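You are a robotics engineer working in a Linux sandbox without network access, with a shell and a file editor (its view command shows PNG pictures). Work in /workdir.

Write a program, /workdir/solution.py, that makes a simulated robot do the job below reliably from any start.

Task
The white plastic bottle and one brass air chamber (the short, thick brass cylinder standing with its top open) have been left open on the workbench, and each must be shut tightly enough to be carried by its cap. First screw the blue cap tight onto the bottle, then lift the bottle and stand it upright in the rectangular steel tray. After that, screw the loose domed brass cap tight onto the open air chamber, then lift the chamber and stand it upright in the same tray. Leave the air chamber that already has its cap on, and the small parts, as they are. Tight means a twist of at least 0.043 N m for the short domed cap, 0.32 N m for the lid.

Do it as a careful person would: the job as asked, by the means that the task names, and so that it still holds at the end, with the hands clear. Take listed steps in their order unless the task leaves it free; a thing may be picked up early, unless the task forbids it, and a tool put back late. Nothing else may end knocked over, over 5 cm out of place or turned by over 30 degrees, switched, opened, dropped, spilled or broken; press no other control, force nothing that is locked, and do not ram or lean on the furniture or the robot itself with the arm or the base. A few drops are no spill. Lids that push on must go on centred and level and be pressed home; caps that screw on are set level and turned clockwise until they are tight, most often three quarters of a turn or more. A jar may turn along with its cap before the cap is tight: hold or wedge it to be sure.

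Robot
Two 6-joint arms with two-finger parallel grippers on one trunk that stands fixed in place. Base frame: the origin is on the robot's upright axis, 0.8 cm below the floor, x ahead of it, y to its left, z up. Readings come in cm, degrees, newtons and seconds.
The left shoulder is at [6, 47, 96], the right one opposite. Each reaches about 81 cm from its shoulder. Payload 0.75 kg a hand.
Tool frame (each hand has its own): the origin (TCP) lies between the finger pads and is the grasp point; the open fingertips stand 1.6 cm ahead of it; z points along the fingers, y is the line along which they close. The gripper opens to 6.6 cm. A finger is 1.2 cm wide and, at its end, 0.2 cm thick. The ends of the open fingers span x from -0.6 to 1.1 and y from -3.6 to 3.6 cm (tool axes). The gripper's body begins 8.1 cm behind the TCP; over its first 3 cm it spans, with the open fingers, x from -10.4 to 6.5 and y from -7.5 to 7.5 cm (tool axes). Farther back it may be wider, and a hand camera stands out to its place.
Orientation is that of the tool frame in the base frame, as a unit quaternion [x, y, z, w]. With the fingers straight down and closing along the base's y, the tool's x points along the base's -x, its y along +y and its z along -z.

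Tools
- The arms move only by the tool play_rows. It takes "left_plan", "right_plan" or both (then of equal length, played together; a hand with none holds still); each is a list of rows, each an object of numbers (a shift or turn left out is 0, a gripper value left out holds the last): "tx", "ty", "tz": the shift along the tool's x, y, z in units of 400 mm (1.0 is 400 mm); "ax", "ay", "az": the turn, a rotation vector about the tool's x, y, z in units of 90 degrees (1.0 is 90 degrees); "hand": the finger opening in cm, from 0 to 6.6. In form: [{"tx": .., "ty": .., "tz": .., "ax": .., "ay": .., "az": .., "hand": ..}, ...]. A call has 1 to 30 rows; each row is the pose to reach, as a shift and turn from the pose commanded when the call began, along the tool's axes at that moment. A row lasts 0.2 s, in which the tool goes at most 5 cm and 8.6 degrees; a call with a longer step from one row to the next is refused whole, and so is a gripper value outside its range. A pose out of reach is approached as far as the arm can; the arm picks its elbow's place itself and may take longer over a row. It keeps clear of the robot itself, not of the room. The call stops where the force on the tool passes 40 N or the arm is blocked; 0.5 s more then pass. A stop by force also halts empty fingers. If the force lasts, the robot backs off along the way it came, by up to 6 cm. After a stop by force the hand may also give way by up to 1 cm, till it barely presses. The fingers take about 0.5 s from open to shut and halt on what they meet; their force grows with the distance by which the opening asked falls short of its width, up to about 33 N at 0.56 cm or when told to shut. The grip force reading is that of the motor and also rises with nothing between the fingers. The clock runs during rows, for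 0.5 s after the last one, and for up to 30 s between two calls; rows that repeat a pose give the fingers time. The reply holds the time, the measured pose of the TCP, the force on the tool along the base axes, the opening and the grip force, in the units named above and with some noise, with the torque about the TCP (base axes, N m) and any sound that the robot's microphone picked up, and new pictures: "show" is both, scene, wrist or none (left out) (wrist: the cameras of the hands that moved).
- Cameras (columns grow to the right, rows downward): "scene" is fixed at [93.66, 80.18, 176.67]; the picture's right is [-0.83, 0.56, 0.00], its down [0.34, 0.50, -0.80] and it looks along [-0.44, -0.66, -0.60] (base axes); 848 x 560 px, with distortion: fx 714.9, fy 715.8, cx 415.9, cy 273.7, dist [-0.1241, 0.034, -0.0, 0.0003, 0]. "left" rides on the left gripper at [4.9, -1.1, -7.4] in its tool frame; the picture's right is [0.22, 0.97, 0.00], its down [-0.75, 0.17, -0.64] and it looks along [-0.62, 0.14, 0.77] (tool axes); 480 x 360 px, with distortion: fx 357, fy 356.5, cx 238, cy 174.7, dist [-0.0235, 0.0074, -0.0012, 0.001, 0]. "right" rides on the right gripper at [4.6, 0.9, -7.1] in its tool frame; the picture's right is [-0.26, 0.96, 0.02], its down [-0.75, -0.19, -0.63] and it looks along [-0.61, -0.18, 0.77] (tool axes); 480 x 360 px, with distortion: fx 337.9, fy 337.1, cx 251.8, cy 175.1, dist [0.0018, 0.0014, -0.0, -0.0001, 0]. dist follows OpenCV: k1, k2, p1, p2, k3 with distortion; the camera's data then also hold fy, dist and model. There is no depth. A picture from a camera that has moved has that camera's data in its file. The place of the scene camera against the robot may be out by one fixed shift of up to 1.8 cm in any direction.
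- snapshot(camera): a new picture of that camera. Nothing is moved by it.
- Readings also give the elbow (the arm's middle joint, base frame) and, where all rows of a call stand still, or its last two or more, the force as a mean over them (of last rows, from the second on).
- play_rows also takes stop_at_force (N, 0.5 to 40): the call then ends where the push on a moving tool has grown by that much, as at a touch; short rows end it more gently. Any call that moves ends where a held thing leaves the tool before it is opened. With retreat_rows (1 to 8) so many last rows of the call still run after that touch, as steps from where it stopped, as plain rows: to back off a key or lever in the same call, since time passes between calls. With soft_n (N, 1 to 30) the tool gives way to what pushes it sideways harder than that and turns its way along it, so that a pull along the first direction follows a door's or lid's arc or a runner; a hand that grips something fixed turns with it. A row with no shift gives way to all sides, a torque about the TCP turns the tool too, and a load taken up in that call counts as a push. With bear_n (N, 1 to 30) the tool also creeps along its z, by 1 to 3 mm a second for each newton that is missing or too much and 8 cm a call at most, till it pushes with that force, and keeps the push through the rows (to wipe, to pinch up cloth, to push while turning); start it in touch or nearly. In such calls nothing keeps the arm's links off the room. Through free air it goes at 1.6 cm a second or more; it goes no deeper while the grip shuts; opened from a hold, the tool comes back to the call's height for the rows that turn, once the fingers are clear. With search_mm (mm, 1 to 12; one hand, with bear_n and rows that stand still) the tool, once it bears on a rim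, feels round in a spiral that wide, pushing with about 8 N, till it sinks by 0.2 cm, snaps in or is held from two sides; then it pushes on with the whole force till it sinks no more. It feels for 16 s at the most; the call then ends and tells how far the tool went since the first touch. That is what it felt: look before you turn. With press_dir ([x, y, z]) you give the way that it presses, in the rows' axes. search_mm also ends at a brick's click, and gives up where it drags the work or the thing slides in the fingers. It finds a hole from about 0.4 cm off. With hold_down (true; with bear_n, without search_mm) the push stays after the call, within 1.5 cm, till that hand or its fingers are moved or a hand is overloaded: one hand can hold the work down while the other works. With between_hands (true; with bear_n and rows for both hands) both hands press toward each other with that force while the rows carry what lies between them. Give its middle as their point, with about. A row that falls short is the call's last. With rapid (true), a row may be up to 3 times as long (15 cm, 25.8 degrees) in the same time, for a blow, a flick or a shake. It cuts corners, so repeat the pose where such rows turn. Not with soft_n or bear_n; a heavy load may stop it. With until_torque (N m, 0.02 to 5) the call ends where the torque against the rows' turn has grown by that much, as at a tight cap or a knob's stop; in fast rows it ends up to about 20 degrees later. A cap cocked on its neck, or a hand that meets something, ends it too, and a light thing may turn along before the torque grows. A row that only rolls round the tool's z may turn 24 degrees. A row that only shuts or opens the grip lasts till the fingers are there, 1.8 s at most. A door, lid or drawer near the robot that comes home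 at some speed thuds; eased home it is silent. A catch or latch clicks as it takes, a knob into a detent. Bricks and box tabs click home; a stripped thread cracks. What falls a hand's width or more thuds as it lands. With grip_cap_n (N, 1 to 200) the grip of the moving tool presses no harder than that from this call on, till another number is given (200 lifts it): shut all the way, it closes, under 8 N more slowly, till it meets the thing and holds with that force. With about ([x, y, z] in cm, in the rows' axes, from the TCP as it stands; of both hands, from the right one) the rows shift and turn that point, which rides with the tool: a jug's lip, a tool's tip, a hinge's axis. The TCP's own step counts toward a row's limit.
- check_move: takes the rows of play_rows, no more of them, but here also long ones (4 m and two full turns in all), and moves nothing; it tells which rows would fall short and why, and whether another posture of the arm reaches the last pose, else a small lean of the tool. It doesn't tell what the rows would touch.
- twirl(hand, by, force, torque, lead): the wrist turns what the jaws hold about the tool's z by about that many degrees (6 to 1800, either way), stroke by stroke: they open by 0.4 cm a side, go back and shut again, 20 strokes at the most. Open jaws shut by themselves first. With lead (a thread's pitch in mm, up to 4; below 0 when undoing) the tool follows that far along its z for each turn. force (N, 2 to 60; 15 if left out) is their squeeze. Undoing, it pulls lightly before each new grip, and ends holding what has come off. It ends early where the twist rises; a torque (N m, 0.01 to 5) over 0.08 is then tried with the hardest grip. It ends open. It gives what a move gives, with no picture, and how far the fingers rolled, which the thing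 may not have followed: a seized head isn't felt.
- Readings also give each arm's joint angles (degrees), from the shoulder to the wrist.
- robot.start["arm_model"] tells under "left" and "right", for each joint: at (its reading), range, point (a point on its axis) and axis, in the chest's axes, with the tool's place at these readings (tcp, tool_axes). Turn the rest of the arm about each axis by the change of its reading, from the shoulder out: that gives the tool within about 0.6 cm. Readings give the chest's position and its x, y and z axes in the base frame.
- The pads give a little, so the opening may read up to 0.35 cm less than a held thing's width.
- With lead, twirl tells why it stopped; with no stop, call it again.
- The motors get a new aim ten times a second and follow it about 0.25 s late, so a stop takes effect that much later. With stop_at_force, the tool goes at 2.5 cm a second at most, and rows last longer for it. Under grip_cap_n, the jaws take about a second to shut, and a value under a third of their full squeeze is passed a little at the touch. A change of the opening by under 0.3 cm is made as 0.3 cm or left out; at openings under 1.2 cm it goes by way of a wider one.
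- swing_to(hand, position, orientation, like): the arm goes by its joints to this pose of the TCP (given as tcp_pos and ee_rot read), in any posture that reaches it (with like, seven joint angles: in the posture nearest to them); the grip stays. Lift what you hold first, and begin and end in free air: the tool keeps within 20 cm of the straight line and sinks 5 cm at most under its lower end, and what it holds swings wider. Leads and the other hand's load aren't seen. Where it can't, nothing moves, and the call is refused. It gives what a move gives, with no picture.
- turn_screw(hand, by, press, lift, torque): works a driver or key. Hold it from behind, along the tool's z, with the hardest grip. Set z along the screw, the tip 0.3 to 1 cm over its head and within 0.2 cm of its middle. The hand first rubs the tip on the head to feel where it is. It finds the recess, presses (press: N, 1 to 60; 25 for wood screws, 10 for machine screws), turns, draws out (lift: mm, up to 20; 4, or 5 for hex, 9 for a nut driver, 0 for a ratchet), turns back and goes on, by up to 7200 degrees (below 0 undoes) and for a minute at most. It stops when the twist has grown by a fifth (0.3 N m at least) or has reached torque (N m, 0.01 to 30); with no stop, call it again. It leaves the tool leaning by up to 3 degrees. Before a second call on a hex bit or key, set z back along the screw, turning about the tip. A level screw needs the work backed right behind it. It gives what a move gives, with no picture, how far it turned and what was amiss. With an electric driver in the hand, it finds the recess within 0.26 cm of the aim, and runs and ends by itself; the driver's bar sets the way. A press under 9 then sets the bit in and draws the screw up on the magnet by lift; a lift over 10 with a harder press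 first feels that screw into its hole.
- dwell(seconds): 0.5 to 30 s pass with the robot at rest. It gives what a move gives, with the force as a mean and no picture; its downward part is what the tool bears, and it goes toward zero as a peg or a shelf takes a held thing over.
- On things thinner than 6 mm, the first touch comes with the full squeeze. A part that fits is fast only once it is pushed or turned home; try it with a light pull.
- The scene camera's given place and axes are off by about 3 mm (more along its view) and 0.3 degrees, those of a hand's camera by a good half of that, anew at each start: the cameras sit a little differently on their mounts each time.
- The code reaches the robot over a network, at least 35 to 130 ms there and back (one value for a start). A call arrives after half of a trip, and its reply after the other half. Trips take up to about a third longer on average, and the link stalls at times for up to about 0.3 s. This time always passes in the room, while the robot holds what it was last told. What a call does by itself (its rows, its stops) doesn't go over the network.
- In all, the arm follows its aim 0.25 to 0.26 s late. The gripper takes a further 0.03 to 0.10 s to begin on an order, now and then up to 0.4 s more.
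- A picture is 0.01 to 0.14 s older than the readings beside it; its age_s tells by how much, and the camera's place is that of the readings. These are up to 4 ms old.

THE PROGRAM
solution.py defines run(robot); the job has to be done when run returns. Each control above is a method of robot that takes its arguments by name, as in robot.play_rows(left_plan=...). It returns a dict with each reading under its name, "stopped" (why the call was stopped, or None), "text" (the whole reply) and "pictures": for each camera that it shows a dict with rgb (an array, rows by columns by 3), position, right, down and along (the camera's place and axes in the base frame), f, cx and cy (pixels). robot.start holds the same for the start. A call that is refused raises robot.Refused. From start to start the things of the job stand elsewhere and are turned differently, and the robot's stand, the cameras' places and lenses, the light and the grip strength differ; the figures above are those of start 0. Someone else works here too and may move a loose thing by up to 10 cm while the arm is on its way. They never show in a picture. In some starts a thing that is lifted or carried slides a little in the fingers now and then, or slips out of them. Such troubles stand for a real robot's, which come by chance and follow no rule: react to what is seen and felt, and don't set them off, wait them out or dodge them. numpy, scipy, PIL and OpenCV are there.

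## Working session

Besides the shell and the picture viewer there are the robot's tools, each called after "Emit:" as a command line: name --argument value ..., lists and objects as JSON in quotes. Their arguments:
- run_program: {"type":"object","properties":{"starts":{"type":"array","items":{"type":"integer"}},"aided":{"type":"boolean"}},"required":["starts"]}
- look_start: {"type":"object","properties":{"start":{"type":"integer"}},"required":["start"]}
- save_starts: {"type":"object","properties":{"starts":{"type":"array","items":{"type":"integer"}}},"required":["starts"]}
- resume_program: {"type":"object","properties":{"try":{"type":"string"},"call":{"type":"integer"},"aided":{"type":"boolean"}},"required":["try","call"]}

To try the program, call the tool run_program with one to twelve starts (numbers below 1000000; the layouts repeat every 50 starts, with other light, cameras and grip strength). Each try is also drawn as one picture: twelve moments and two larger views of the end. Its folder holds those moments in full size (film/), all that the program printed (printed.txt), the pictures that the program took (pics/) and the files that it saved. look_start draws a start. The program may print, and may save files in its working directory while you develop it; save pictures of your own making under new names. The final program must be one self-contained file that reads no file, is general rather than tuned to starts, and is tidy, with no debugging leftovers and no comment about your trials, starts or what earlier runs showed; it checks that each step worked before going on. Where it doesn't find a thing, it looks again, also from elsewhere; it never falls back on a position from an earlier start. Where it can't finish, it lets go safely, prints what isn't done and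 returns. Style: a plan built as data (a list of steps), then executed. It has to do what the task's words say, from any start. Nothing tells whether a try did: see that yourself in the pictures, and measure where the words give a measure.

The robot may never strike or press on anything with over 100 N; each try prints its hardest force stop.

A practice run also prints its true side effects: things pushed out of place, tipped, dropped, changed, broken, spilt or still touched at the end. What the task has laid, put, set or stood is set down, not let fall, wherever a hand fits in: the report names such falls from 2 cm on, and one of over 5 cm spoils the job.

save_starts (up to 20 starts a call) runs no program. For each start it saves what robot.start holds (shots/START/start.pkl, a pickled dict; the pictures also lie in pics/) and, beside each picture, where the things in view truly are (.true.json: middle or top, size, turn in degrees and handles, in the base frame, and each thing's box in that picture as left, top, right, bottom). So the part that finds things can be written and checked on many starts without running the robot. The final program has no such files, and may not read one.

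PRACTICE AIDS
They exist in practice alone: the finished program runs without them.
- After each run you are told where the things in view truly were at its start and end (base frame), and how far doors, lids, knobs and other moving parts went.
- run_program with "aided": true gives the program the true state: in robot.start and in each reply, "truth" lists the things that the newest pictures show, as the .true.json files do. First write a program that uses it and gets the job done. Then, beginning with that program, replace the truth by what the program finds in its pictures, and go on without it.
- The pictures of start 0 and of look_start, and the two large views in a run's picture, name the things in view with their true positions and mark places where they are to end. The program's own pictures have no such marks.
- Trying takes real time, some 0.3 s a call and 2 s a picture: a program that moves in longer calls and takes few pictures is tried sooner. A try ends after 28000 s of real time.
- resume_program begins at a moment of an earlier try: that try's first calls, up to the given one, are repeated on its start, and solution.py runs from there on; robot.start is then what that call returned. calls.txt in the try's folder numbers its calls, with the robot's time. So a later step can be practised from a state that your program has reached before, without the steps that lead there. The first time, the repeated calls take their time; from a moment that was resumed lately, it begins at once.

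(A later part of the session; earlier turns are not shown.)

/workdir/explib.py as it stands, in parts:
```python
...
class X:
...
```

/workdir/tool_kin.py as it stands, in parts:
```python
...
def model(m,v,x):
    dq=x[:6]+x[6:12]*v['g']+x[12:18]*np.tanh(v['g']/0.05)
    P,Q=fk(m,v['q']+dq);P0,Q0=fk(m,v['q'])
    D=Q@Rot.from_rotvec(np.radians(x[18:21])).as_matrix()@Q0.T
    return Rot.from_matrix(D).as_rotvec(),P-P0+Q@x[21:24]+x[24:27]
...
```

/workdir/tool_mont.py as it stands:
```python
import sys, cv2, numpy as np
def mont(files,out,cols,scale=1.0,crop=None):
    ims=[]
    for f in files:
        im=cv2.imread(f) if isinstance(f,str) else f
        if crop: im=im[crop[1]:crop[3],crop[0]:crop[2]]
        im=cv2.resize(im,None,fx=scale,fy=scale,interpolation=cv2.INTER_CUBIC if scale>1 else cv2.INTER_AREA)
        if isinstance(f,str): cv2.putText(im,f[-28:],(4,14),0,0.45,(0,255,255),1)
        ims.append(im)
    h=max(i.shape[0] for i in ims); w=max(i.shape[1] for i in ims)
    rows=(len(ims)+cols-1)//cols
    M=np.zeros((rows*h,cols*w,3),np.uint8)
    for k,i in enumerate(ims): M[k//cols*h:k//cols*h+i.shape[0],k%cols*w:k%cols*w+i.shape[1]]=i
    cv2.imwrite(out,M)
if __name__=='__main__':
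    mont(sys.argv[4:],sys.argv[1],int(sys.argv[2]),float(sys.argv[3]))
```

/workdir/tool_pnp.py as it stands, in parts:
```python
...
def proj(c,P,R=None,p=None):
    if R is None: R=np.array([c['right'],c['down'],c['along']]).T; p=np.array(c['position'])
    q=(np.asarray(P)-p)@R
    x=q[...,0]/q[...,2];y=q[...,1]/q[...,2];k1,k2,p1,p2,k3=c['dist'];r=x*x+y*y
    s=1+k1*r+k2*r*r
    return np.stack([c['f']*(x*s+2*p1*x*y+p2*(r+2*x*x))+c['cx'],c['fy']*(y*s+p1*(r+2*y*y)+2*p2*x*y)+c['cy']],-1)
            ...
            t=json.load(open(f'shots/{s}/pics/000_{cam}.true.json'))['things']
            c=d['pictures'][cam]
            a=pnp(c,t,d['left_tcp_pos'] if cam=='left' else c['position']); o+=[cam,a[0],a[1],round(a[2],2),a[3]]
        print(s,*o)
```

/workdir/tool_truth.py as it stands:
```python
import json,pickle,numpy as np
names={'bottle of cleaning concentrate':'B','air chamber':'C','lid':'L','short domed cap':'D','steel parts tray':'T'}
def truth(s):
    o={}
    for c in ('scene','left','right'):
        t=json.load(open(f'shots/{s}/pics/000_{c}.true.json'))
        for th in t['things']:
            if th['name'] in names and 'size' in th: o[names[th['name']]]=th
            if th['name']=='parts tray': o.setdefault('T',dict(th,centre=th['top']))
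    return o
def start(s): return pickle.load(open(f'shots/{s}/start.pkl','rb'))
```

View /workdir/v/a.png

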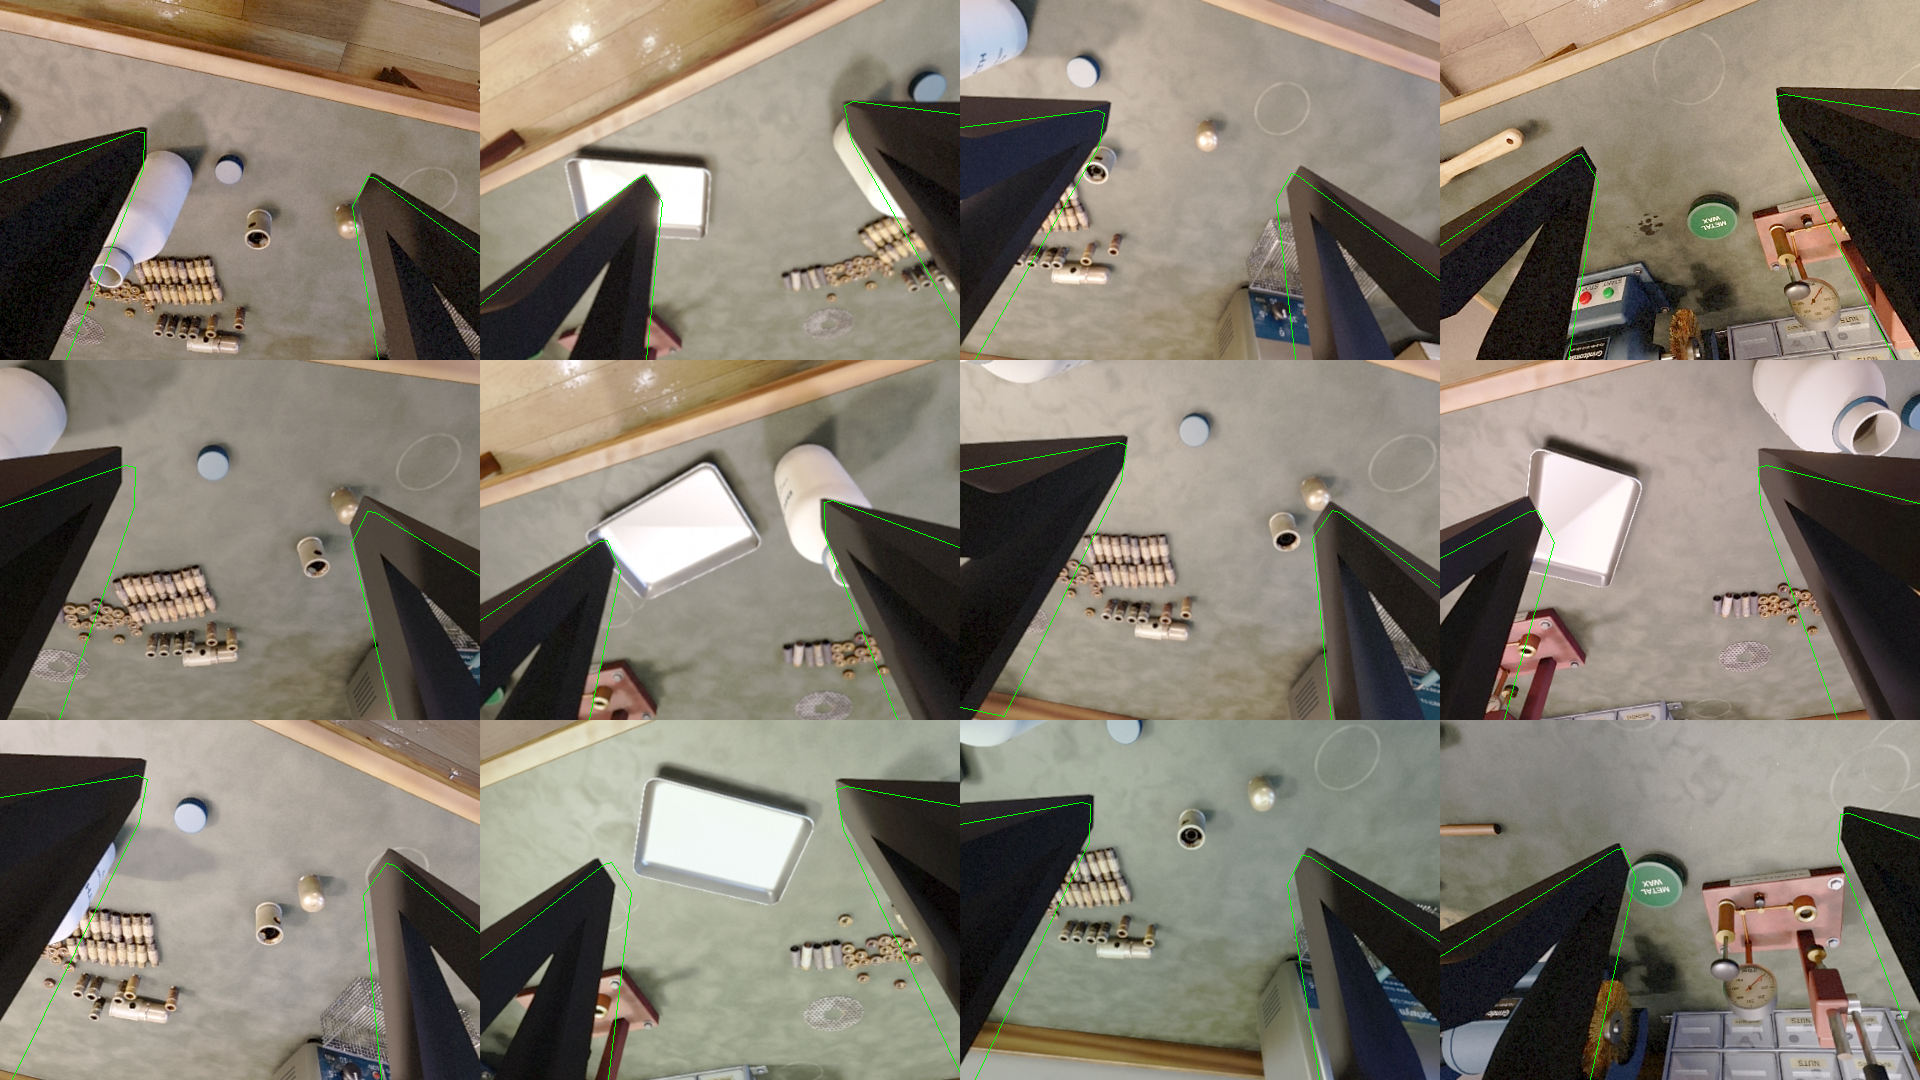

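```bash
cd /workdir; cat > t_finger.py <<'E'
from tool_truth import *
from tool_pnp import proj
from tool_mont import mont
from scipy.spatial.transform import Rotation as Rot
from scipy.optimize import least_squares
from scipy.ndimage import map_coordinates
import cv2
np.set_printoptions(precision=3,suppress=True,linewidth=200)
D=[]
for s in range(36):
  for h in ('left','right'):
    d=start(s);c=d['pictures'][h];R=Rot.from_quat(d[h+'_ee_rot']).as_matrix();p=np.array(d[h+'_tcp_pos'])
    D.append(dict(c=c,R=R.T@np.array([c['right'],c['down'],c['along']]).T,p=R.T@(c['position']-p),g=cv2.GaussianBlur(c['rgb'].astype(np.float32).mean(2),(0,0),1),x=np.zeros(6)))
# per finger: back line (2 pts), tip line (2 pts), front line (2 pts)
G0=np.array([[[-.6,3.45,1.6],[-1.6,4.6,-2],[-.6,3.3,1.6],[.6,3.3,1.6],[.6,3.3,1.6],[1.6,3.4,-3]]]*2);G0[1,:,1]*=-1
f=np.linspace(.08,.92,14)[:,None]
def lines(G): return np.concatenate([G[k,2*i]*(1-(f if i!=1 else .2+.6*f))+G[k,2*i+1]*(f if i!=1 else .2+.6*f) for k in (0,1) for i in range(3)])
def pr(d,P,x): return proj(d['c'],P,Rot.from_rotvec(np.radians(x[:3])).as_matrix()@d['R'],d['p']+x[3:])
def search(d,G,reach):
    u=pr(d,lines(G),d['x']).reshape(6,-1,2);t=u[:,-1]-u[:,0];t/=np.linalg.norm(t,axis=1)[:,None]
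    n=np.c_[t[:,1],-t[:,0]]*np.array([1,-1,-1,-1,1,1])[:,None];n=np.repeat(n,len(f),0);u=u.reshape(-1,2)
    s=np.arange(-reach,reach+.1,.25);q=u[:,None]+n[:,None]*s[:,None]
    v=map_coordinates(d['g'],[q[...,1],q[...,0]],order=3,mode='nearest');v=np.log(v+20) if reach>4 else v;g=np.gradient(v,axis=1)
    k=g.argmax(1);d['e']=q[np.arange(len(k)),k];d['n']=n;d['w']=((d['e']>3)&(d['e']<[476,356])).all(1)&(g.max(1)>0.01)
def res(d,P,x): return ((pr(d,P,x)-d['e'])*d['n']).sum(1)*d['w']
G=G0.copy()
for reach in (30,20,10,5,3,3):
    for d in D: search(d,G,reach)
    sc=max(.4,reach/8)
    def rob(e): return np.sign(e)*np.sqrt(np.log1p((e/sc)**2))
    def fun(y):
        P=lines(G0+y[:36].reshape(G0.shape));X=y[36:].reshape(-1,6)
        return np.concatenate([np.r_[rob(res(d,P,x)),x/.18] for d,x in zip(D,X)]+[y[:36]/.3])
    S=np.zeros((len(D)*90+36,36+6*len(D)));S[:,:36]=1
    for i in range(len(D)):S[i*90:i*90+90,36+6*i:42+6*i]=1
    r=least_squares(fun,np.concatenate([(G-G0).ravel()]+[d['x'] for d in D]),jac_sparsity=S,max_nfev=25)
    G=G0+r.x[:36].reshape(G0.shape);X=r.x[36:].reshape(-1,6)
    for d,x in zip(D,X):d['x']=x
    e=np.concatenate([res(d,lines(G),d['x'])[d['w']] for d in D]);print(reach,np.percentile(abs(e),[50,80,95]),X.mean(0),X.std(0))
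print(G)
for s in (1,3):print(s,X[2*s],X[2*s+1])
ims=[]
for d in D[2:8]:
    im=(255*(d['c']['rgb'][...,::-1]/255.)**.6).astype(np.uint8).copy()
    for u in pr(d,lines(G),d['x']): cv2.circle(im,tuple(np.round(u).astype(int)),1,(0,255,0),-1)
    ims.append(im)
mont(ims,'v/a.png',3)
E
time python3 t_finger.py
```

```text
30 [ 6.28  23.832 42.241] [-0.    -0.001  0.001 -0.008 -0.007 -0.003] [0.062 0.024 0.031 0.16  0.165 0.212]
20 [ 2.655 11.854 23.089] [ 0.002  0.     0.002 -0.004 -0.01   0.009] [0.082 0.043 0.054 0.224 0.189 0.255]
10 [ 1.349  6.53  13.363] [ 0.001 -0.     0.002 -0.006 -0.004  0.013] [0.093 0.048 0.076 0.241 0.176 0.31 ]
5 [0.569 3.27  6.847] [ 0.001 -0.     0.003 -0.005 -0.     0.009] [0.132 0.066 0.089 0.231 0.185 0.286]
3 [0.718 2.504 3.887] [ 0.001 -0.     0.003 -0.007 -0.004  0.02 ] [0.255 0.095 0.253 0.237 0.184 0.294]
3 [0.797 2.611 4.03 ] [ 0.001 -0.001  0.003 -0.008 -0.001  0.01 ] [0.263 0.113 0.227 0.238 0.182 0.298]
[[[ 0.185  3.047  1.542]
  [ 0.319  3.874 -2.099]
  [-0.448  3.104  1.874]
  [ 0.983  3.173  1.659]
  [-0.217  3.264  1.159]
  [ 1.026  2.799 -4.177]]

 [[-0.432 -3.159  1.365]
  [-1.499 -3.584 -2.104]
  [ 0.517 -2.992  2.046]
  [ 1.076 -2.887  1.356]
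  [ 0.682 -2.994  0.85 ]
  [-0.543 -3.328 -2.565]]]
1 [-0.055 -0.011 -0.149 -0.4    0.443 -0.074] [ 0.196 -0.035 -0.226  0.017  0.056  0.123]
3 [-0.087  0.009 -0.024 -0.227  0.327 -0.067] [ 0.428 -0.206 -0.151  0.373  0.052 -0.547]
real	0m40.203s
user	0m36.059s
sys	0m0.363s
```

View /workdir/v/a.png

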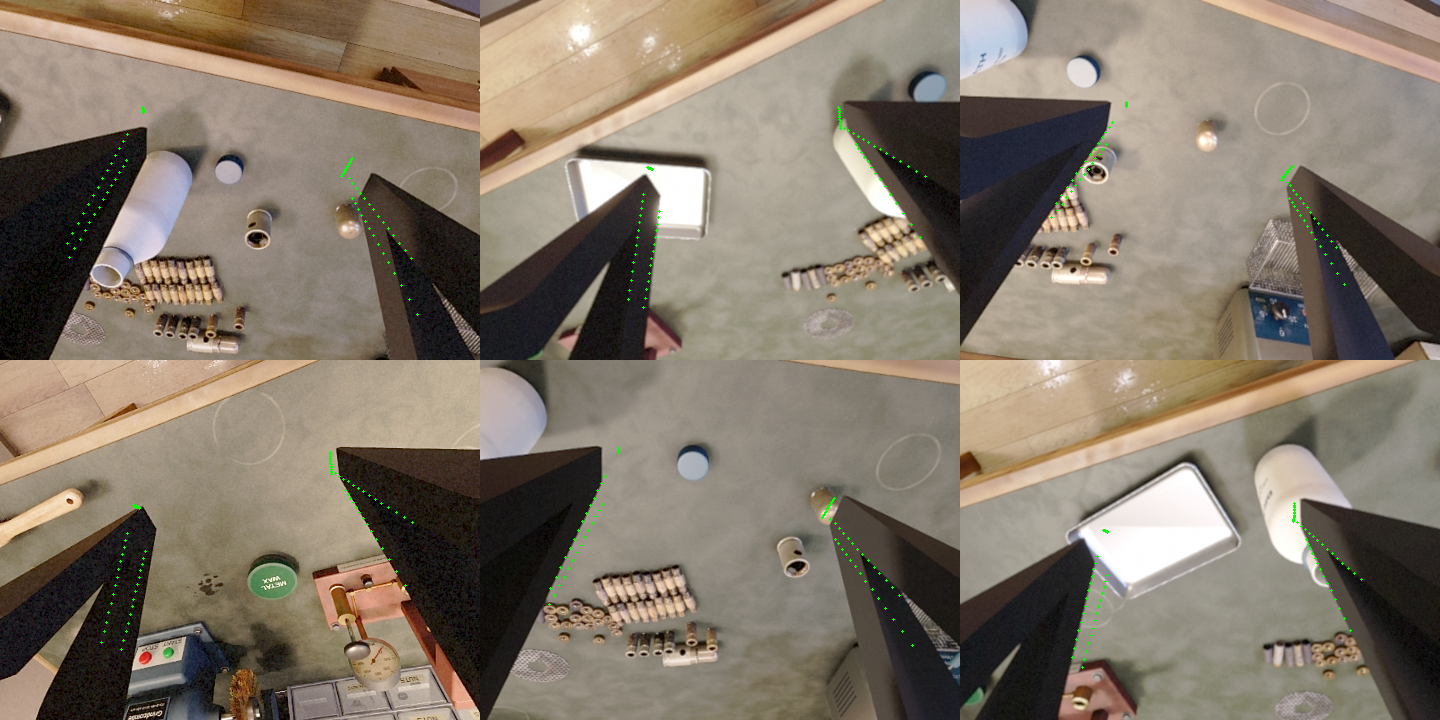

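```bash
cd /workdir; sed -i 's/G0\[1,:,1\]\*=-1/G0[1,:,1]*=-1;G0[...,0]*=-1/' t_finger.py; time python3 t_finger.py
```

```text
30 [0.348 0.917 7.428] [-0.001 -0.002  0.001 -0.011  0.003  0.003] [0.042 0.016 0.045 0.161 0.123 0.176]
20 [0.193 0.414 3.915] [-0.001 -0.001  0.001 -0.008  0.003  0.003] [0.051 0.02  0.061 0.16  0.122 0.177]
10 [0.2   0.555 1.828] [-0.001 -0.001  0.001 -0.007  0.003  0.004] [0.072 0.037 0.089 0.161 0.122 0.182]
5 [0.189 0.517 1.461] [-0.001 -0.001  0.001 -0.008  0.003  0.004] [0.09  0.078 0.12  0.161 0.12  0.183]
3 [0.127 0.342 2.054] [-0.001 -0.001  0.001 -0.01   0.003  0.002] [0.108 0.108 0.125 0.162 0.118 0.186]
3 [0.071 0.281 1.756] [-0.001 -0.001  0.001 -0.008  0.003  0.003] [0.109 0.103 0.127 0.161 0.119 0.187]
[[[ 0.898  3.402  1.527]
  [ 1.602  4.828 -1.871]
  [ 0.514  3.149  1.434]
  [-0.556  3.292  1.597]
  [-0.083  3.203  1.433]
  [-1.656  3.635 -2.988]]

 [[ 0.866 -3.445  1.695]
  [ 1.6   -4.934 -1.855]
  [ 0.702 -3.352  1.469]
  [-0.671 -3.316  1.379]
  [-0.066 -3.325  1.38 ]
  [-1.598 -3.738 -2.902]]]
1 [ 0.154  0.157 -0.044  0.098 -0.088 -0.077] [-0.07   0.072  0.239  0.268 -0.059 -0.222]
3 [-0.122 -0.021 -0.256 -0.21   0.264  0.005] [-0.024  0.166  0.09   0.149  0.037 -0.108]
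real	0m32.786s
user	0m29.504s
sys	0m0.201s
```

```bash
cd /workdir; python3 - <<'E'
s=open('t_finger.py').read()
s=s.replace("G0=np.array([[[-.6,3.45,1.6],[-1.6,4.6,-2],[-.6,3.3,1.6],[.6,3.3,1.6],[.6,3.3,1.6],[1.6,3.4,-3]]]*2)","G0=np.array([[[-.88,3.42,1.6],[-1.6,4.88,-1.86],[-.8,3.3,1.6],[.0,3.3,1.6],[.07,3.3,1.4],[1.6,3.7,-3]]]*2)")
s=s.replace("+[y[:36]/.3])","+[y[:36]/.3,(y[:18].reshape(6,3)-y[18:36].reshape(6,3)*[1,-1,1]).ravel()/.001])").replace("len(D)*90+36,","len(D)*90+54,")
s=s.replace("ims.append(im)","ims.append(im[40:260])").replace("D[2:8]","D[2:6]").replace("mont(ims,'v/a.png',3)","mont(ims,'v/a.png',2,1.7)")
open('t_finger.py','w').write(s)
E
python3 t_finger.py
```

```text
30 [0.218 0.477 8.089] [-0.017 -0.     0.005 -0.002  0.067  0.004] [0.038 0.017 0.046 0.153 0.121 0.17 ]
20 [0.17  0.375 3.877] [-0.019  0.     0.008 -0.     0.068  0.004] [0.052 0.02  0.065 0.157 0.123 0.178]
10 [0.132 0.262 0.686] [-0.027  0.     0.023 -0.001  0.069  0.004] [0.077 0.038 0.096 0.159 0.122 0.184]
5 [0.077 0.245 0.515] [-0.029  0.     0.027 -0.     0.069  0.004] [0.102 0.077 0.118 0.16  0.12  0.186]
3 [0.08  0.188 0.45 ] [-0.038 -0.     0.008 -0.001  0.063  0.003] [0.116 0.109 0.131 0.16  0.118 0.188]
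3 [0.025 0.227 0.485] [-0.034 -0.     0.01  -0.001  0.064  0.002] [0.11  0.106 0.127 0.16  0.118 0.187]
[[[ 0.904  3.397  1.594]
  [ 1.618  4.842 -1.856]
  [ 0.813  3.252  1.451]
  [ 0.016  3.243  1.436]
  [-0.043  3.25   1.392]
  [-1.576  3.667 -2.924]]

 [[ 0.904 -3.396  1.594]
  [ 1.618 -4.842 -1.856]
  [ 0.813 -3.252  1.451]
  [ 0.016 -3.243  1.436]
  [-0.042 -3.25   1.392]
  [-1.576 -3.666 -2.924]]]
1 [ 0.124  0.169 -0.027  0.105 -0.021 -0.088] [-0.148 -0.001  0.255  0.281 -0.006 -0.218]
3 [-0.132 -0.033 -0.25  -0.199  0.332  0.004] [-0.018  0.206  0.105  0.149  0.099 -0.121]
```

View /workdir/v/a.png

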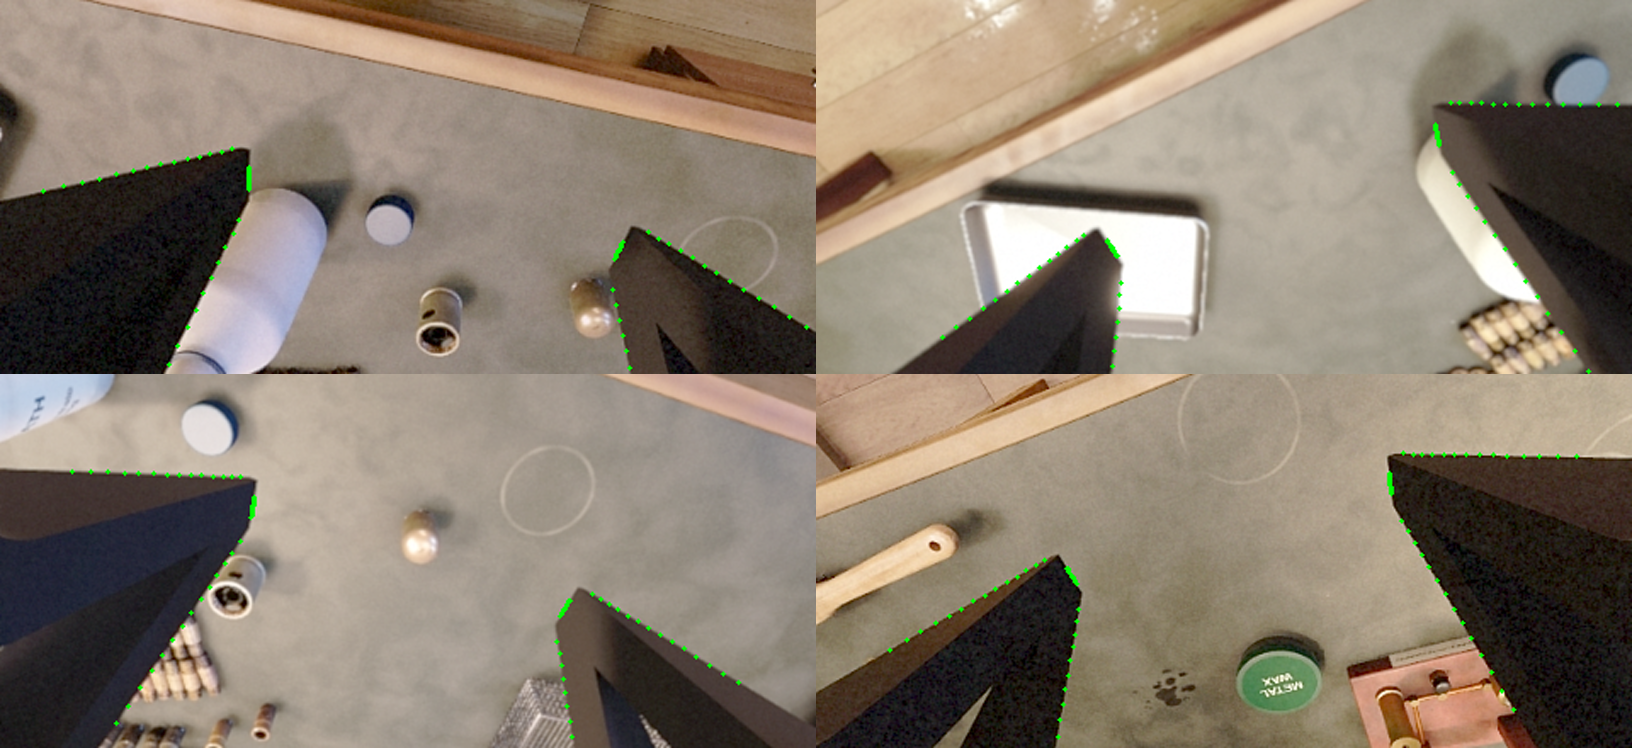

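```bash
cd /workdir; cat > src/10_head.py <<'E'
"""Cap the bottle and the air chamber, and stand both in the steel tray.

Lengths are in cm, angles in degrees, forces in N; poses are 4 x 4 matrices in the base frame.
"""
import itertools

import cv2
import numpy as np
from scipy import ndimage
from scipy.spatial.transform import Rotation


class Failed(Exception):
    """A step did not work; the text says what was seen or felt."""


E
cat > src/20_geometry.py <<'E'
# ---------------------------------------------------------------- geometry

UP = np.array([0.0, 0.0, 1.0])


def unit(vector):
    return vector / np.maximum(np.linalg.norm(vector, axis=-1, keepdims=True), 1e-9)


def shift(x=0.0, y=0.0, z=0.0):
    pose = np.eye(4)
    pose[:3, 3] = x, y, z
    return pose


def turn(x=0.0, y=0.0, z=0.0):
    pose = np.eye(4)
    pose[:3, :3] = cv2.Rodrigues(np.radians(np.array([x, y, z], float)))[0]
    return pose


def screw(vector):
    """The pose made of a shift vector[:3] and a rotation vector vector[3:]."""
    return shift(*vector[:3]) @ turn(*vector[3:])


def unscrew(pose):
    return np.r_[pose[:3, 3], Rotation.from_matrix(pose[:3, :3]).as_rotvec(degrees=True)]


def inverse(pose):
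    return np.linalg.inv(pose)


def carry(pose, points):
    return np.asarray(points) @ pose[:3, :3].T + pose[:3, 3]


def hand_pose(position, heading, lean=0.0):
    """Fingers down, leaning by `lean` toward `heading`, which is also where the camera looks."""
    return shift(*position) @ turn(z=heading) @ turn(y=180.0 - lean)


def bearing(vector):
    return np.degrees(np.arctan2(vector[1], vector[0]))


def wrap(angle):
    return (angle + 180.0) % 360.0 - 180.0


def angle_between(a, b):
    return np.degrees(np.arccos(np.clip(unit(a) @ unit(b), -1.0, 1.0)))


def robust_fit(residuals, start, spread, scale, rounds=3, centre=0.0):
    """Gauss-Newton with a Cauchy loss of width `scale` and a Gaussian prior on the unknowns."""
    x, spread = np.array(start, float), np.asarray(spread, float)
    for _ in range(rounds):
        r = residuals(x) / scale
        slopes = np.stack([(residuals(x + 1e-3 * d) / scale - r) / 1e-3 for d in np.diag(spread)], 1)
        weighted = slopes.T / (1.0 + r * r)
        x -= spread * np.linalg.solve(weighted @ slopes + np.eye(len(x)), weighted @ r + (x - centre) / spread)
    return x


class Chain:
    """One arm's six joints: waist, shoulder, elbow, forearm roll, wrist pitch and wrist roll."""

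    USED = [0, 1, 3, 4, 5, 6]

    def __init__(self, model, chest):
        points = np.array(model["point"] + [model["tcp"]])
        self.shoulder = points[1] + chest
        self.upper, self.fore, self.hand = np.linalg.norm(np.diff(points[[1, 3, 5, 7]], axis=0), axis=1)
        mirror = np.sign(model["axis"][0][2])
        self.signs = np.array([mirror, 1, 1, mirror, 1, mirror])
        self.low, self.high = np.array(model["range"])[self.USED].T

    def from_reading(self, angles):
        return np.array(angles)[self.USED] * self.signs

    def to_reading(self, joints):
        return np.insert(joints * self.signs, 2, 0.0).tolist()

    def links(self, q):
        """Frames at the shoulder, the elbow, the wrist and the tool."""
        shoulder = shift(*self.shoulder) @ turn(z=q[0]) @ turn(y=q[1])
        elbow = shoulder @ shift(z=self.upper) @ turn(y=q[2])
        wrist = elbow @ shift(z=self.fore) @ turn(z=q[3]) @ turn(y=q[4])
        return shoulder, elbow, wrist, wrist @ turn(z=q[5]) @ shift(z=self.hand)

    def forward(self, q):
        return self.links(q)[3]

    def axes(self, q):
        """Each joint's axis and a point on it."""
        shoulder, elbow, wrist, _ = (frame[:3].T for frame in self.links(q))
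        return (np.array([UP, shoulder[1], elbow[1], elbow[2], wrist[1], wrist[2]]),
                np.array([shoulder[3], shoulder[3], elbow[3], wrist[3], wrist[3], wrist[3]]))

    def solve(self, pose, margin=0.0):
        """Elbow-up joint angles for a tool pose, or None where it is out of reach."""
        wrist = pose[:3, 3] - self.hand * pose[:3, 2] - self.shoulder
        span = np.linalg.norm(wrist)
        if not 12.0 < span < self.upper + self.fore - margin:
            return None
        elbow = np.arccos((span ** 2 - self.upper ** 2 - self.fore ** 2) / (2 * self.upper * self.fore))
        lift = (np.arctan2(np.hypot(*wrist[:2]), wrist[2])
                - np.arctan2(self.fore * np.sin(elbow), self.upper + self.fore * np.cos(elbow)))
        waist, lift, elbow = bearing(wrist), np.degrees(lift), np.degrees(elbow)
        rest = turn(y=-lift - elbow) @ turn(z=-waist) @ pose
        twist = wrap(2 * bearing(rest[:3, 2])) / 2
        rest = turn(z=-twist) @ rest
        pitch = bearing(rest[[2, 0], 2])
        q = np.array([waist, lift, elbow, twist, pitch, bearing((turn(y=-pitch) @ rest)[:3, 0])])
        return q if np.all((q > self.low + 2 * margin) & (q < self.high - 2 * margin)) else None


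E
cat > e3.py <<'E'
import pickle
np.set_printoptions(precision=2,suppress=True,linewidth=200)
class Log:
    def __init__(s,robot):
        s._r=robot;s.start=robot.start;s.Refused=robot.Refused;s.log=[('start',{},robot.start)]
    def __getattr__(s,n):
        def f(**k):
            r=getattr(s._r,n)(**k);s.log.append((n,k,r));return r
        return f
SURVEY=[(20,32,28,0,0),(18,14,28,-5,0),(30,30,25,-60,0),(36,14,24,35,0),(44,33,24,-115,0),(42,24,24,-165,0),(30,22,28,-20,25),(26,10,24,5,20),(42,22,23,-25,10)]
def run(robot):
    robot=Log(robot);st=robot.start
    ch={h:Chain(st['arm_model'][h],np.array(st['chest position'])) for h in('left','right')}
    z0=min(st['left_tcp_pos'][2],st['right_tcp_pos'][2])-27.4
    def swing(h,T):
        q=ch[h].solve(T)
        r=robot.swing_to(hand=h,position=T[:3,3].tolist(),orientation=Rotation.from_matrix(T[:3,:3]).as_quat().tolist(),like=ch[h].to_reading(q))
        if r['stopped']:print(r['stopped'])
        return r
    try:
        for h,sg in(('left',1),('right',-1)): swing(h,hand_pose((22,42*sg,z0+28),0))
        for h,sg in(('left',1),('right',-1)):
            for x,y,z,hd,lean in SURVEY:
                swing(h,hand_pose((x,y*sg,z0+z),hd*sg,lean));robot.snapshot(camera=h)
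            swing(h,hand_pose((22,42*sg,z0+28),0))
        robot.snapshot(camera='scene')
        T={t['name']:t for t in st['truth'] if 'centre' in t}
        B=np.array(T['bottle of cleaning concentrate']['centre']);zb=B[2]-8.4
        h='right';hd=bearing(B-ch[h].shoulder);d=unit((B-ch[h].shoulder)*[1,1,0])
        for back,up,lean in ((14,22,20),(12,14,50),(10,11,70),(8,10,82),(6,10,82),(12,14,50),(14,26,20)):
            swing(h,hand_pose(B*[1,1,0]-back*d+UP*(zb+up),hd,lean));robot.snapshot(camera=h)
            if back==6: robot.snapshot(camera='scene')
        swing(h,hand_pose((22,-42,z0+28),0))
        h='left';rng=np.random.default_rng(0)
        cmd=home=hand_pose((36,22,z0+25),-40);r=swing(h,cmd)
        for i in range(30):
            nxt=home@screw(rng.normal(size=6)*[.4,.4,.4,.7,.7,1.5]);v=unscrew(inverse(cmd)@nxt);cmd=nxt
            r=robot.play_rows(left_plan=[dict(zip(('tx','ty','tz','ax','ay','az'),map(float,v/[40,40,40,90,90,90])))]*(1+2*(i%2)))
            r['cmd']=cmd
        print(r['text'])
    finally: pickle.dump(robot.log,open('log.pkl','wb'))
E
cat src/10*.py src/20*.py e3.py > solution.py; python3 - <<'E'
exec(open('solution.py').read())
from tool_truth import start
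for s in (0,3):
  st=start(s)
  for h,sg in(('left',1),('right',-1)):
    c=Chain(st['arm_model'][h],np.array(st['chest position']));q=c.from_reading(st[h+'_joint angles'])
    T=c.forward(q);print(T[:3,3]-st[h+'_tcp_pos'],Rotation.from_matrix(T[:3,:3]).as_quat(),c.solve(T)-q,c.upper,c.fore,c.hand)
for x,y,z,hd,lean in SURVEY: print(c.solve(hand_pose((x,y*sg,89+z),hd*sg,lean)))
E
```

```text
[-3.69  4.44  1.55] [ 0.  1.  0. -0.] [-0. -0.  0.  0. -0. -0.] 30.583502088544407 30.003381476093658 19.981626560417947
[-2.6  -4.56  2.85] [ 0.    1.   -0.01 -0.  ] [ 0.  0. -0.  0.  0.  0.] 30.59044458650446 29.994097752724613 19.981463910334494
[-2.84  4.9   2.04] [ 0.    1.    0.01 -0.  ] [ 0.  0. -0.  0.  0.  0.] 30.58167261612746 30.00708416357711 19.972128078900358
[-2.73 -4.63  2.69] [-0.    1.   -0.01 -0.  ] [ 0.  0. -0. -0.  0.  0.] 30.587007045476025 29.996749823939258 19.971887742524494
[ 46.97 -13.78  81.74   0.   112.04  46.97]
[ 70.02  13.83  54.12   0.   112.05  65.02]
[ 35.31   0.63  75.14   0.   104.24 -24.69]
[ 47.73  33.48  34.08  -0.   112.44  82.73]
[ 20.22  22.7   50.35   0.   106.95 -94.78]
[  32.57   28.17   42.37    0.    109.47 -132.43]
[ 54.    -2.66  76.13 -13.71  85.53  32.52]
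[ 70.66  20.48  55.83 -19.55  98.06  71.93]
[35.61 21.69 54.35 -1.84 94.13 10.32]
```

```bash
cd /workdir; python3 - <<'E'
s=open('src/20_geometry.py').read()
s=s.replace("""        mirror = np.sign(""","""        self.crook = angle_between(points[5] - points[3], points[3] - points[1]) - model["at"][3]
        mirror = np.sign(""")
s=s.replace("elbow = shoulder @ shift(z=self.upper) @ turn(y=q[2])","elbow = shoulder @ turn(y=-self.crook) @ shift(z=self.upper) @ turn(y=q[2] + self.crook)")
s=s.replace("bearing(wrist), np.degrees(lift), np.degrees(elbow)","bearing(wrist), np.degrees(lift) + self.crook, np.degrees(elbow) - self.crook")
open('src/20_geometry.py','w').write(s)
E
cat src/10*.py src/20*.py e3.py > solution.py; python3 - <<'E'
exec(open('solution.py').read())
from tool_truth import start
for s in (0,2,3):
  st=start(s)
  for h,sg in(('left',1),('right',-1)):
    c=Chain(st['arm_model'][h],np.array(st['chest position']));q=c.from_reading(st[h+'_joint angles'])
    T=c.forward(q);print(T[:3,3]-st[h+'_tcp_pos'],Rotation.from_matrix(T[:3,:3]).as_quat(),c.solve(T)-q,c.crook)
print([c.solve(hand_pose((x,y*sg,89+z),hd*sg,lean)) is not None for x,y,z,hd,lean in SURVEY])
E
```

```text
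[0.05 0.03 0.01] [ 0.  1.  0. -0.] [-0.  0. -0. -0.  0. -0.] -11.22902614810539
[0.02 0.01 0.  ] [ 0.    1.   -0.01 -0.  ] [ 0. -0. -0.  0.  0.  0.] -11.232249942540257
[-0.    0.02 -0.  ] [ 0.  1.  0. -0.] [-0.  0. -0.  0.  0. -0.] -11.22569861677863
[ 0.04 -0.03 -0.01] [ 0.  1.  0. -0.] [ 0. -0.  0. -0. -0. -0.] -11.235239123866336
[-0.01  0.05 -0.01] [ 0.    1.    0.01 -0.  ] [ 0.  0. -0.  0.  0.  0.] -11.222734700527042
[-0.07  0.02  0.04] [-0.    1.   -0.01 -0.  ] [ 0. -0. -0. -0.  0.  0.] -11.208859660801195
[True, True, True, True, True, True, True, True, True]
```

Emit:
run_program --starts '[0,3,14]' --aided true

```text
start 0: the program ran to its end; ended at 85 s after 88 calls; force stops 0; side effects: none; picture: runs/006_start0/film.png
truly, at the start (base frame, cm): bottle of cleaning concentrate middle [50.4, 3.6, 97.2], turned 74.0 degrees; parts tray top [46.7, -12.8, 89.2], turned -160.0 degrees; air chamber middle [50.9, 18.6, 90.9], turned 3.0 degrees; lid middle [41.7, 14.5, 89.6], turned -90.0 degrees; short domed cap middle [44.6, 29.5, 90.8], turned -90.0 degrees; steel parts tray middle [46.7, -12.8, 89.9], turned -160.0 degrees; threaded pipe nipple middle [58.5, 14.3, 89.5], turned -76.0 degrees; threaded pipe nipple middle [59.0, 13.1, 89.5], turned -77.0 degrees; threaded pipe nipple middle [59.6, 11.9, 89.5], turned -77.0 degrees; threaded pipe nipple middle [59.9, 10.5, 89.5], turned -80.0 degrees; threaded pipe nipple middle [60.0, 9.2, 89.5], turned -81.0 degrees; threaded pipe nipple middle [60.6, 8.0, 89.5], turned -79.0 degrees; threaded pipe nipple middle [62.6, 16.0, 89.5], turned -72.0 degrees; threaded pipe nipple middle [60.7, 6.7, 89.5], turned -80.0 degrees; threaded pipe nipple middle [61.0, 5.5, 89.5], turned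 -79.0 degrees; threaded pipe nipple middle [63.5, 14.6, 89.5], turned -80.0 degrees
truly, at the end (base frame, cm): bottle of cleaning concentrate middle [50.4, 3.6, 97.2], turned 74.0 degrees; parts tray top [46.7, -12.8, 89.2], turned -160.0 degrees; air chamber middle [50.9, 18.6, 90.9], turned 3.0 degrees; short domed cap middle [44.6, 29.5, 90.8], turned -90.0 degrees; lid middle [41.7, 14.5, 89.6], turned -90.0 degrees; threaded pipe nipple middle [58.5, 14.3, 89.5], turned -76.0 degrees; threaded pipe nipple middle [59.0, 13.1, 89.5], turned -77.0 degrees; threaded pipe nipple middle [59.6, 11.9, 89.5], turned -77.0 degrees; threaded pipe nipple middle [59.9, 10.5, 89.5], turned -80.0 degrees; threaded pipe nipple middle [60.0, 9.2, 89.5], turned -81.0 degrees; threaded pipe nipple middle [62.6, 16.0, 89.5], turned -72.0 degrees; threaded pipe nipple middle [60.6, 8.0, 89.5], turned -79.0 degrees; threaded pipe nipple middle [63.5, 14.6, 89.5], turned -80.0 degrees; threaded pipe nipple middle [60.7, 6.7, 89.5], turned -80.0 degrees; threaded pipe nipple middle [63.9, 13.4, 89.5], turned -80.0 degrees; threaded pipe nipple middle [64.1, 12.1, 89.5], turned -80.0 degrees
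truly, parts that move: clamp ram slides from 0 (shut) to 32 (open) mm: 0 at the start, 0 to 0 on the way, 0 at the end; hand pump slides from 0 (shut) to 40 (open) mm: -0 at the start, -0 to -0 on the way, -0 at the end; clamp lever turns from 0 (shut) to 90 (open) degrees: 0 at the start, 0 to 0 on the way, 0 at the end; cleaner timer turns from 0 (shut) to 270 (open) degrees: 0 at the start, 0 to 0 on the way, 0 at the end; sealing pad slides from 0 (shut) to 13 (open) mm: -0 at the start, -0 to -0 on the way, -0 at the end; vent button slides from 0 (shut) to 4 (open) mm: -0 at the start, -0 to -0 on the way, -0 at the end
time_s: 85.3
left_tcp_pos: [36.16, 21.91, 112.61]
left_ee_rot: [0.339, 0.941, -0.001, -0.013]
left_contact_force: [0.6, 1.1, -9.1]
left_mean force: [0.68, 0.64, -8.81]
left_moment: [-0.09, -0.25, 0.0]
left_opening: 6.6
left_grasp_force: 0.1
left_joint angles: [39.5, 9.5, 0.0, 65.1, 0.6, 106.8, -0.1]
left_elbow: [14.32, 40.11, 124.62]
right_tcp_pos: [22.43, -41.79, 116.52]
right_ee_rot: [-0.004, 1.0, -0.004, -0.007]
right_contact_force: [7.4, 3.8, 7.9]
right_mean force: [9.17, 4.3, 7.7]
right_moment: [0.17, -0.24, 0.09]
right_opening: 6.6
right_grasp_force: 0.0
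right_joint angles: [17.8, -30.5, 0.0, 97.7, -0.2, 113.7, 17.2]
right_elbow: [-3.59, -50.1, 124.9]
left joints allow a turn about the tool's z of: [170.0, -170.0]
chest position: [0.0, 0.02, 96.01]
chest axes: [[1.0, 0.0, 0.0], [0.0, 1.0, 0.0], [0.0, 0.0, 1.0]]

start 3: the program ran to its end; ended at 92 s after 88 calls; force stops 0; side effects: none; picture: runs/006_start3/film.png
truly, at the start (base frame, cm): bottle of cleaning concentrate middle [36.8, -3.6, 96.1], turned 26.0 degrees; parts tray top [40.5, -18.9, 88.1], turned 108.0 degrees; air chamber middle [47.8, 27.3, 89.8], turned -85.0 degrees; lid middle [38.5, 13.2, 88.5], turned -85.0 degrees; steel parts tray middle [40.5, -18.9, 88.8], turned 108.0 degrees; short domed cap middle [40.3, 28.4, 89.6], turned -85.0 degrees; threaded pipe nipple middle [55.3, 14.4, 88.3], turned -72.0 degrees; threaded pipe nipple middle [55.9, 13.2, 88.3], turned -72.0 degrees; threaded pipe nipple middle [56.6, 12.1, 88.3], turned -72.0 degrees; threaded pipe nipple middle [57.0, 10.8, 88.3], turned -76.0 degrees; threaded pipe nipple middle [57.2, 9.5, 88.3], turned -76.0 degrees; threaded pipe nipple middle [57.9, 8.3, 88.3], turned -75.0 degrees; threaded pipe nipple middle [58.2, 7.0, 88.3], turned -75.0 degrees; threaded pipe nipple middle [58.5, 5.8, 88.3], turned -75.0 degrees; threaded pipe nipple middle [59.3, 16.4, 88.3], turned -68.0 degrees; threaded pipe nipple middle [59.3, 4.7, 88.3], turned -75.0 degrees
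truly, at the end (base frame, cm): bottle of cleaning concentrate middle [36.8, -3.6, 96.1], turned 26.0 degrees; parts tray top [40.5, -18.9, 88.1], turned 108.0 degrees; air chamber middle [47.8, 27.3, 89.8], turned -85.0 degrees; short domed cap middle [40.3, 28.4, 89.6], turned -85.0 degrees; lid middle [38.5, 13.2, 88.5], turned -85.0 degrees; threaded pipe nipple middle [55.3, 14.4, 88.3], turned -72.0 degrees; threaded pipe nipple middle [55.9, 13.2, 88.3], turned -72.0 degrees; threaded pipe nipple middle [56.6, 12.1, 88.3], turned -72.0 degrees; threaded pipe nipple middle [57.0, 10.8, 88.3], turned -76.0 degrees; threaded pipe nipple middle [59.3, 16.4, 88.3], turned -68.0 degrees; threaded pipe nipple middle [57.2, 9.5, 88.3], turned -76.0 degrees; threaded pipe nipple middle [60.2, 15.1, 88.3], turned -76.0 degrees; threaded pipe nipple middle [57.9, 8.3, 88.3], turned -75.0 degrees; threaded pipe nipple middle [60.7, 13.9, 88.3], turned -76.0 degrees; threaded pipe nipple middle [61.0, 12.7, 88.3], turned -76.0 degrees; threaded pipe nipple middle [58.2, 7.0, 88.3], turned -75.0 degrees
truly, parts that move: parts scale tare button slides from 0 (shut) to 2 (open) mm: -0 at the start, -0 to -0 on the way, -0 at the end; cleaner timer turns from 0 (shut) to 270 (open) degrees: 0 at the start, 0 to 0 on the way, 0 at the end; vent button slides from 0 (shut) to 4 (open) mm: -0 at the start, -0 to -0 on the way, -0 at the end; clamp ram slides from 0 (shut) to 32 (open) mm: 0 at the start, 0 to 0 on the way, 0 at the end; clamp lever turns from 0 (shut) to 90 (open) degrees: 0 at the start, 0 to 0 on the way, 0 at the end; sealing pad slides from 0 (shut) to 13 (open) mm: -0 at the start, -0 to -0 on the way, -0 at the end
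time_s: 91.6
left_tcp_pos: [36.06, 21.94, 111.28]
left_ee_rot: [0.34, 0.94, -0.002, -0.015]
left_contact_force: [0.7, 0.9, -8.4]
left_mean force: [0.26, 0.66, -8.33]
left_moment: [0.12, 0.03, -0.08]
left_opening: 6.6
left_grasp_force: 0.1
left_joint angles: [39.4, 8.7, 0.0, 68.8, 0.8, 104.2, -0.3]
left_elbow: [14.11, 40.4, 124.8]
right_tcp_pos: [22.34, -41.79, 115.3]
right_ee_rot: [-0.002, 1.0, -0.003, -0.006]
right_contact_force: [8.6, 3.5, 8.3]
right_mean force: [8.39, 3.42, 8.06]
right_moment: [0.16, -0.33, 0.06]
right_opening: 6.6
right_grasp_force: 0.1
right_joint angles: [17.7, -31.6, 0.0, 100.9, 0.0, 111.5, 17.5]
right_elbow: [-4.11, -50.19, 124.7]
left joints allow a turn about the tool's z of: [170.0, -170.0]
chest position: [0.0, 0.0, 96.01]
chest axes: [[1.0, 0.0, 0.0], [0.0, 1.0, 0.0], [0.0, 0.0, 1.0]]

start 14: the program ran to its end; ended at 83 s after 88 calls; force stops 0; side effects: none; picture: runs/006_start14/film.png
truly, at the start (base frame, cm): bottle of cleaning concentrate middle [33.1, 12.7, 97.4], turned 6.0 degrees; parts tray top [47.9, -13.4, 89.4], turned -105.0 degrees; air chamber middle [47.6, 16.8, 91.1], turned -65.0 degrees; hand pump middle [54.7, -50.2, 101.3], slid to -0.0 (shut 0.0, open 4.0); clamp ram middle [56.8, -40.4, 106.0], slid to 0.0 (shut 0.0, open 3.2); clamp lever middle [59.1, -38.4, 110.0], turned to 0.0 degrees (shut 0.0, open 90.0); short domed cap middle [45.6, 29.3, 91.0], turned -96.0 degrees; sealing pad middle [56.8, -40.4, 99.3], slid to -0.0 (shut 0.0, open 1.3); lid of the wax tin middle [48.7, -58.6, 90.9], turned -96.0 degrees; lid middle [40.9, 14.7, 89.8], turned -96.0 degrees; vent button middle [54.2, -45.6, 92.2], slid to -0.0 (shut 0.0, open 0.4); tin of wax middle [48.7, -58.6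, 90.1], turned -96.0 degrees; gauge needle middle [61.7, -48.8, 99.3], turned to -0.0 degrees (shut 0.0, open 275.0); brass wire wheel middle [62.6, -69.2, 102.5], turned to 0.0 degrees (shut 0.0, open 360.0); threaded pipe nipple middle [57.6, 12.6, 89.6], turned -83.0 degrees; brass tube brush middle [33.8, -83.9, 89.7], turned -104.0 degrees
truly, at the end (base frame, cm): bottle of cleaning concentrate middle [33.1, 12.7, 97.4], turned 6.0 degrees; parts tray top [47.9, -13.4, 89.4], turned -105.0 degrees; air chamber middle [47.6, 16.8, 91.1], turned -65.0 degrees; lid middle [40.9, 14.7, 89.8], turned -96.0 degrees; short domed cap middle [45.6, 29.3, 91.0], turned -96.0 degrees; threaded pipe nipple middle [57.6, 12.6, 89.6], turned -83.0 degrees; threaded pipe nipple middle [58.0, 11.4, 89.6], turned -83.0 degrees; threaded pipe nipple middle [58.4, 10.2, 89.6], turned -83.0 degrees; threaded pipe nipple middle [58.6, 8.7, 89.6], turned -87.0 degrees; threaded pipe nipple middle [58.5, 7.4, 89.6], turned -87.0 degrees; threaded pipe nipple middle [61.9, 13.8, 89.6], turned -79.0 degrees; threaded pipe nipple middle [58.9, 6.2, 89.6], turned -86.0 degrees; threaded pipe nipple middle [62.6, 12.4, 89.6], turned -87.0 degrees; clamp ram middle [56.8, -40.4, 106.0], slid to 0.0 (shut 0.0, open 3.2); threaded pipe nipple middle [59.0, 4.9, 89.6], turned -87.0 degrees; threaded pipe nipple middle [62.9, 11.1, 89.6], turned -87.0 degrees
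truly, parts that move: hand pump slides from 0 (shut) to 40 (open) mm: -0 at the start, -0 to -0 on the way, -0 at the end; clamp ram slides from 0 (shut) to 32 (open) mm: 0 at the start, 0 to 0 on the way, 0 at the end; clamp lever turns from 0 (shut) to 90 (open) degrees: 0 at the start, 0 to 0 on the way, 0 at the end; sealing pad slides from 0 (shut) to 13 (open) mm: -0 at the start, -0 to -0 on the way, -0 at the end; vent button slides from 0 (shut) to 4 (open) mm: -0 at the start, -0 to -0 on the way, -0 at the end; gauge needle turns from 0 (shut) to 275 (open) degrees: -0 at the start, -0 to -0 on the way, -0 at the end; brass wire wheel turns from 0 (shut) to 360 (open) degrees: 0 at the start, 0 to 0 on the way, 0 at the end; cleaner timer turns from 0 (shut) to 270 (open) degrees: 0 at the start, 0 to 0 on the way, 0 at the end
time_s: 83.3
left_tcp_pos: [36.26, 21.82, 112.28]
left_ee_rot: [0.339, 0.941, -0.001, -0.01]
left_contact_force: [0.2, 0.4, -8.1]
left_mean force: [0.54, 0.39, -8.09]
left_moment: [-0.09, -0.29, 0.05]
left_opening: 6.6
left_grasp_force: 0.1
left_joint angles: [39.5, 9.3, 0.0, 66.0, 0.6, 105.8, -0.1]
left_elbow: [14.32, 40.2, 124.58]
right_tcp_pos: [22.44, -41.84, 116.08]
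right_ee_rot: [-0.003, 1.0, -0.003, -0.006]
right_contact_force: [9.3, 4.7, 9.8]
right_mean force: [9.86, 4.7, 9.41]
right_moment: [0.03, -0.37, 0.02]
right_opening: 6.6
right_grasp_force: 0.0
right_joint angles: [17.5, -30.9, 0.0, 98.9, -0.1, 112.8, 17.1]
right_elbow: [-3.78, -50.09, 124.79]
left joints allow a turn about the tool's z of: [170.0, -170.0]
chest position: [-0.0, -0.01, 95.99]
chest axes: [[1.0, 0.0, 0.0], [0.0, 1.0, 0.0], [0.0, 0.0, 1.0]]
```

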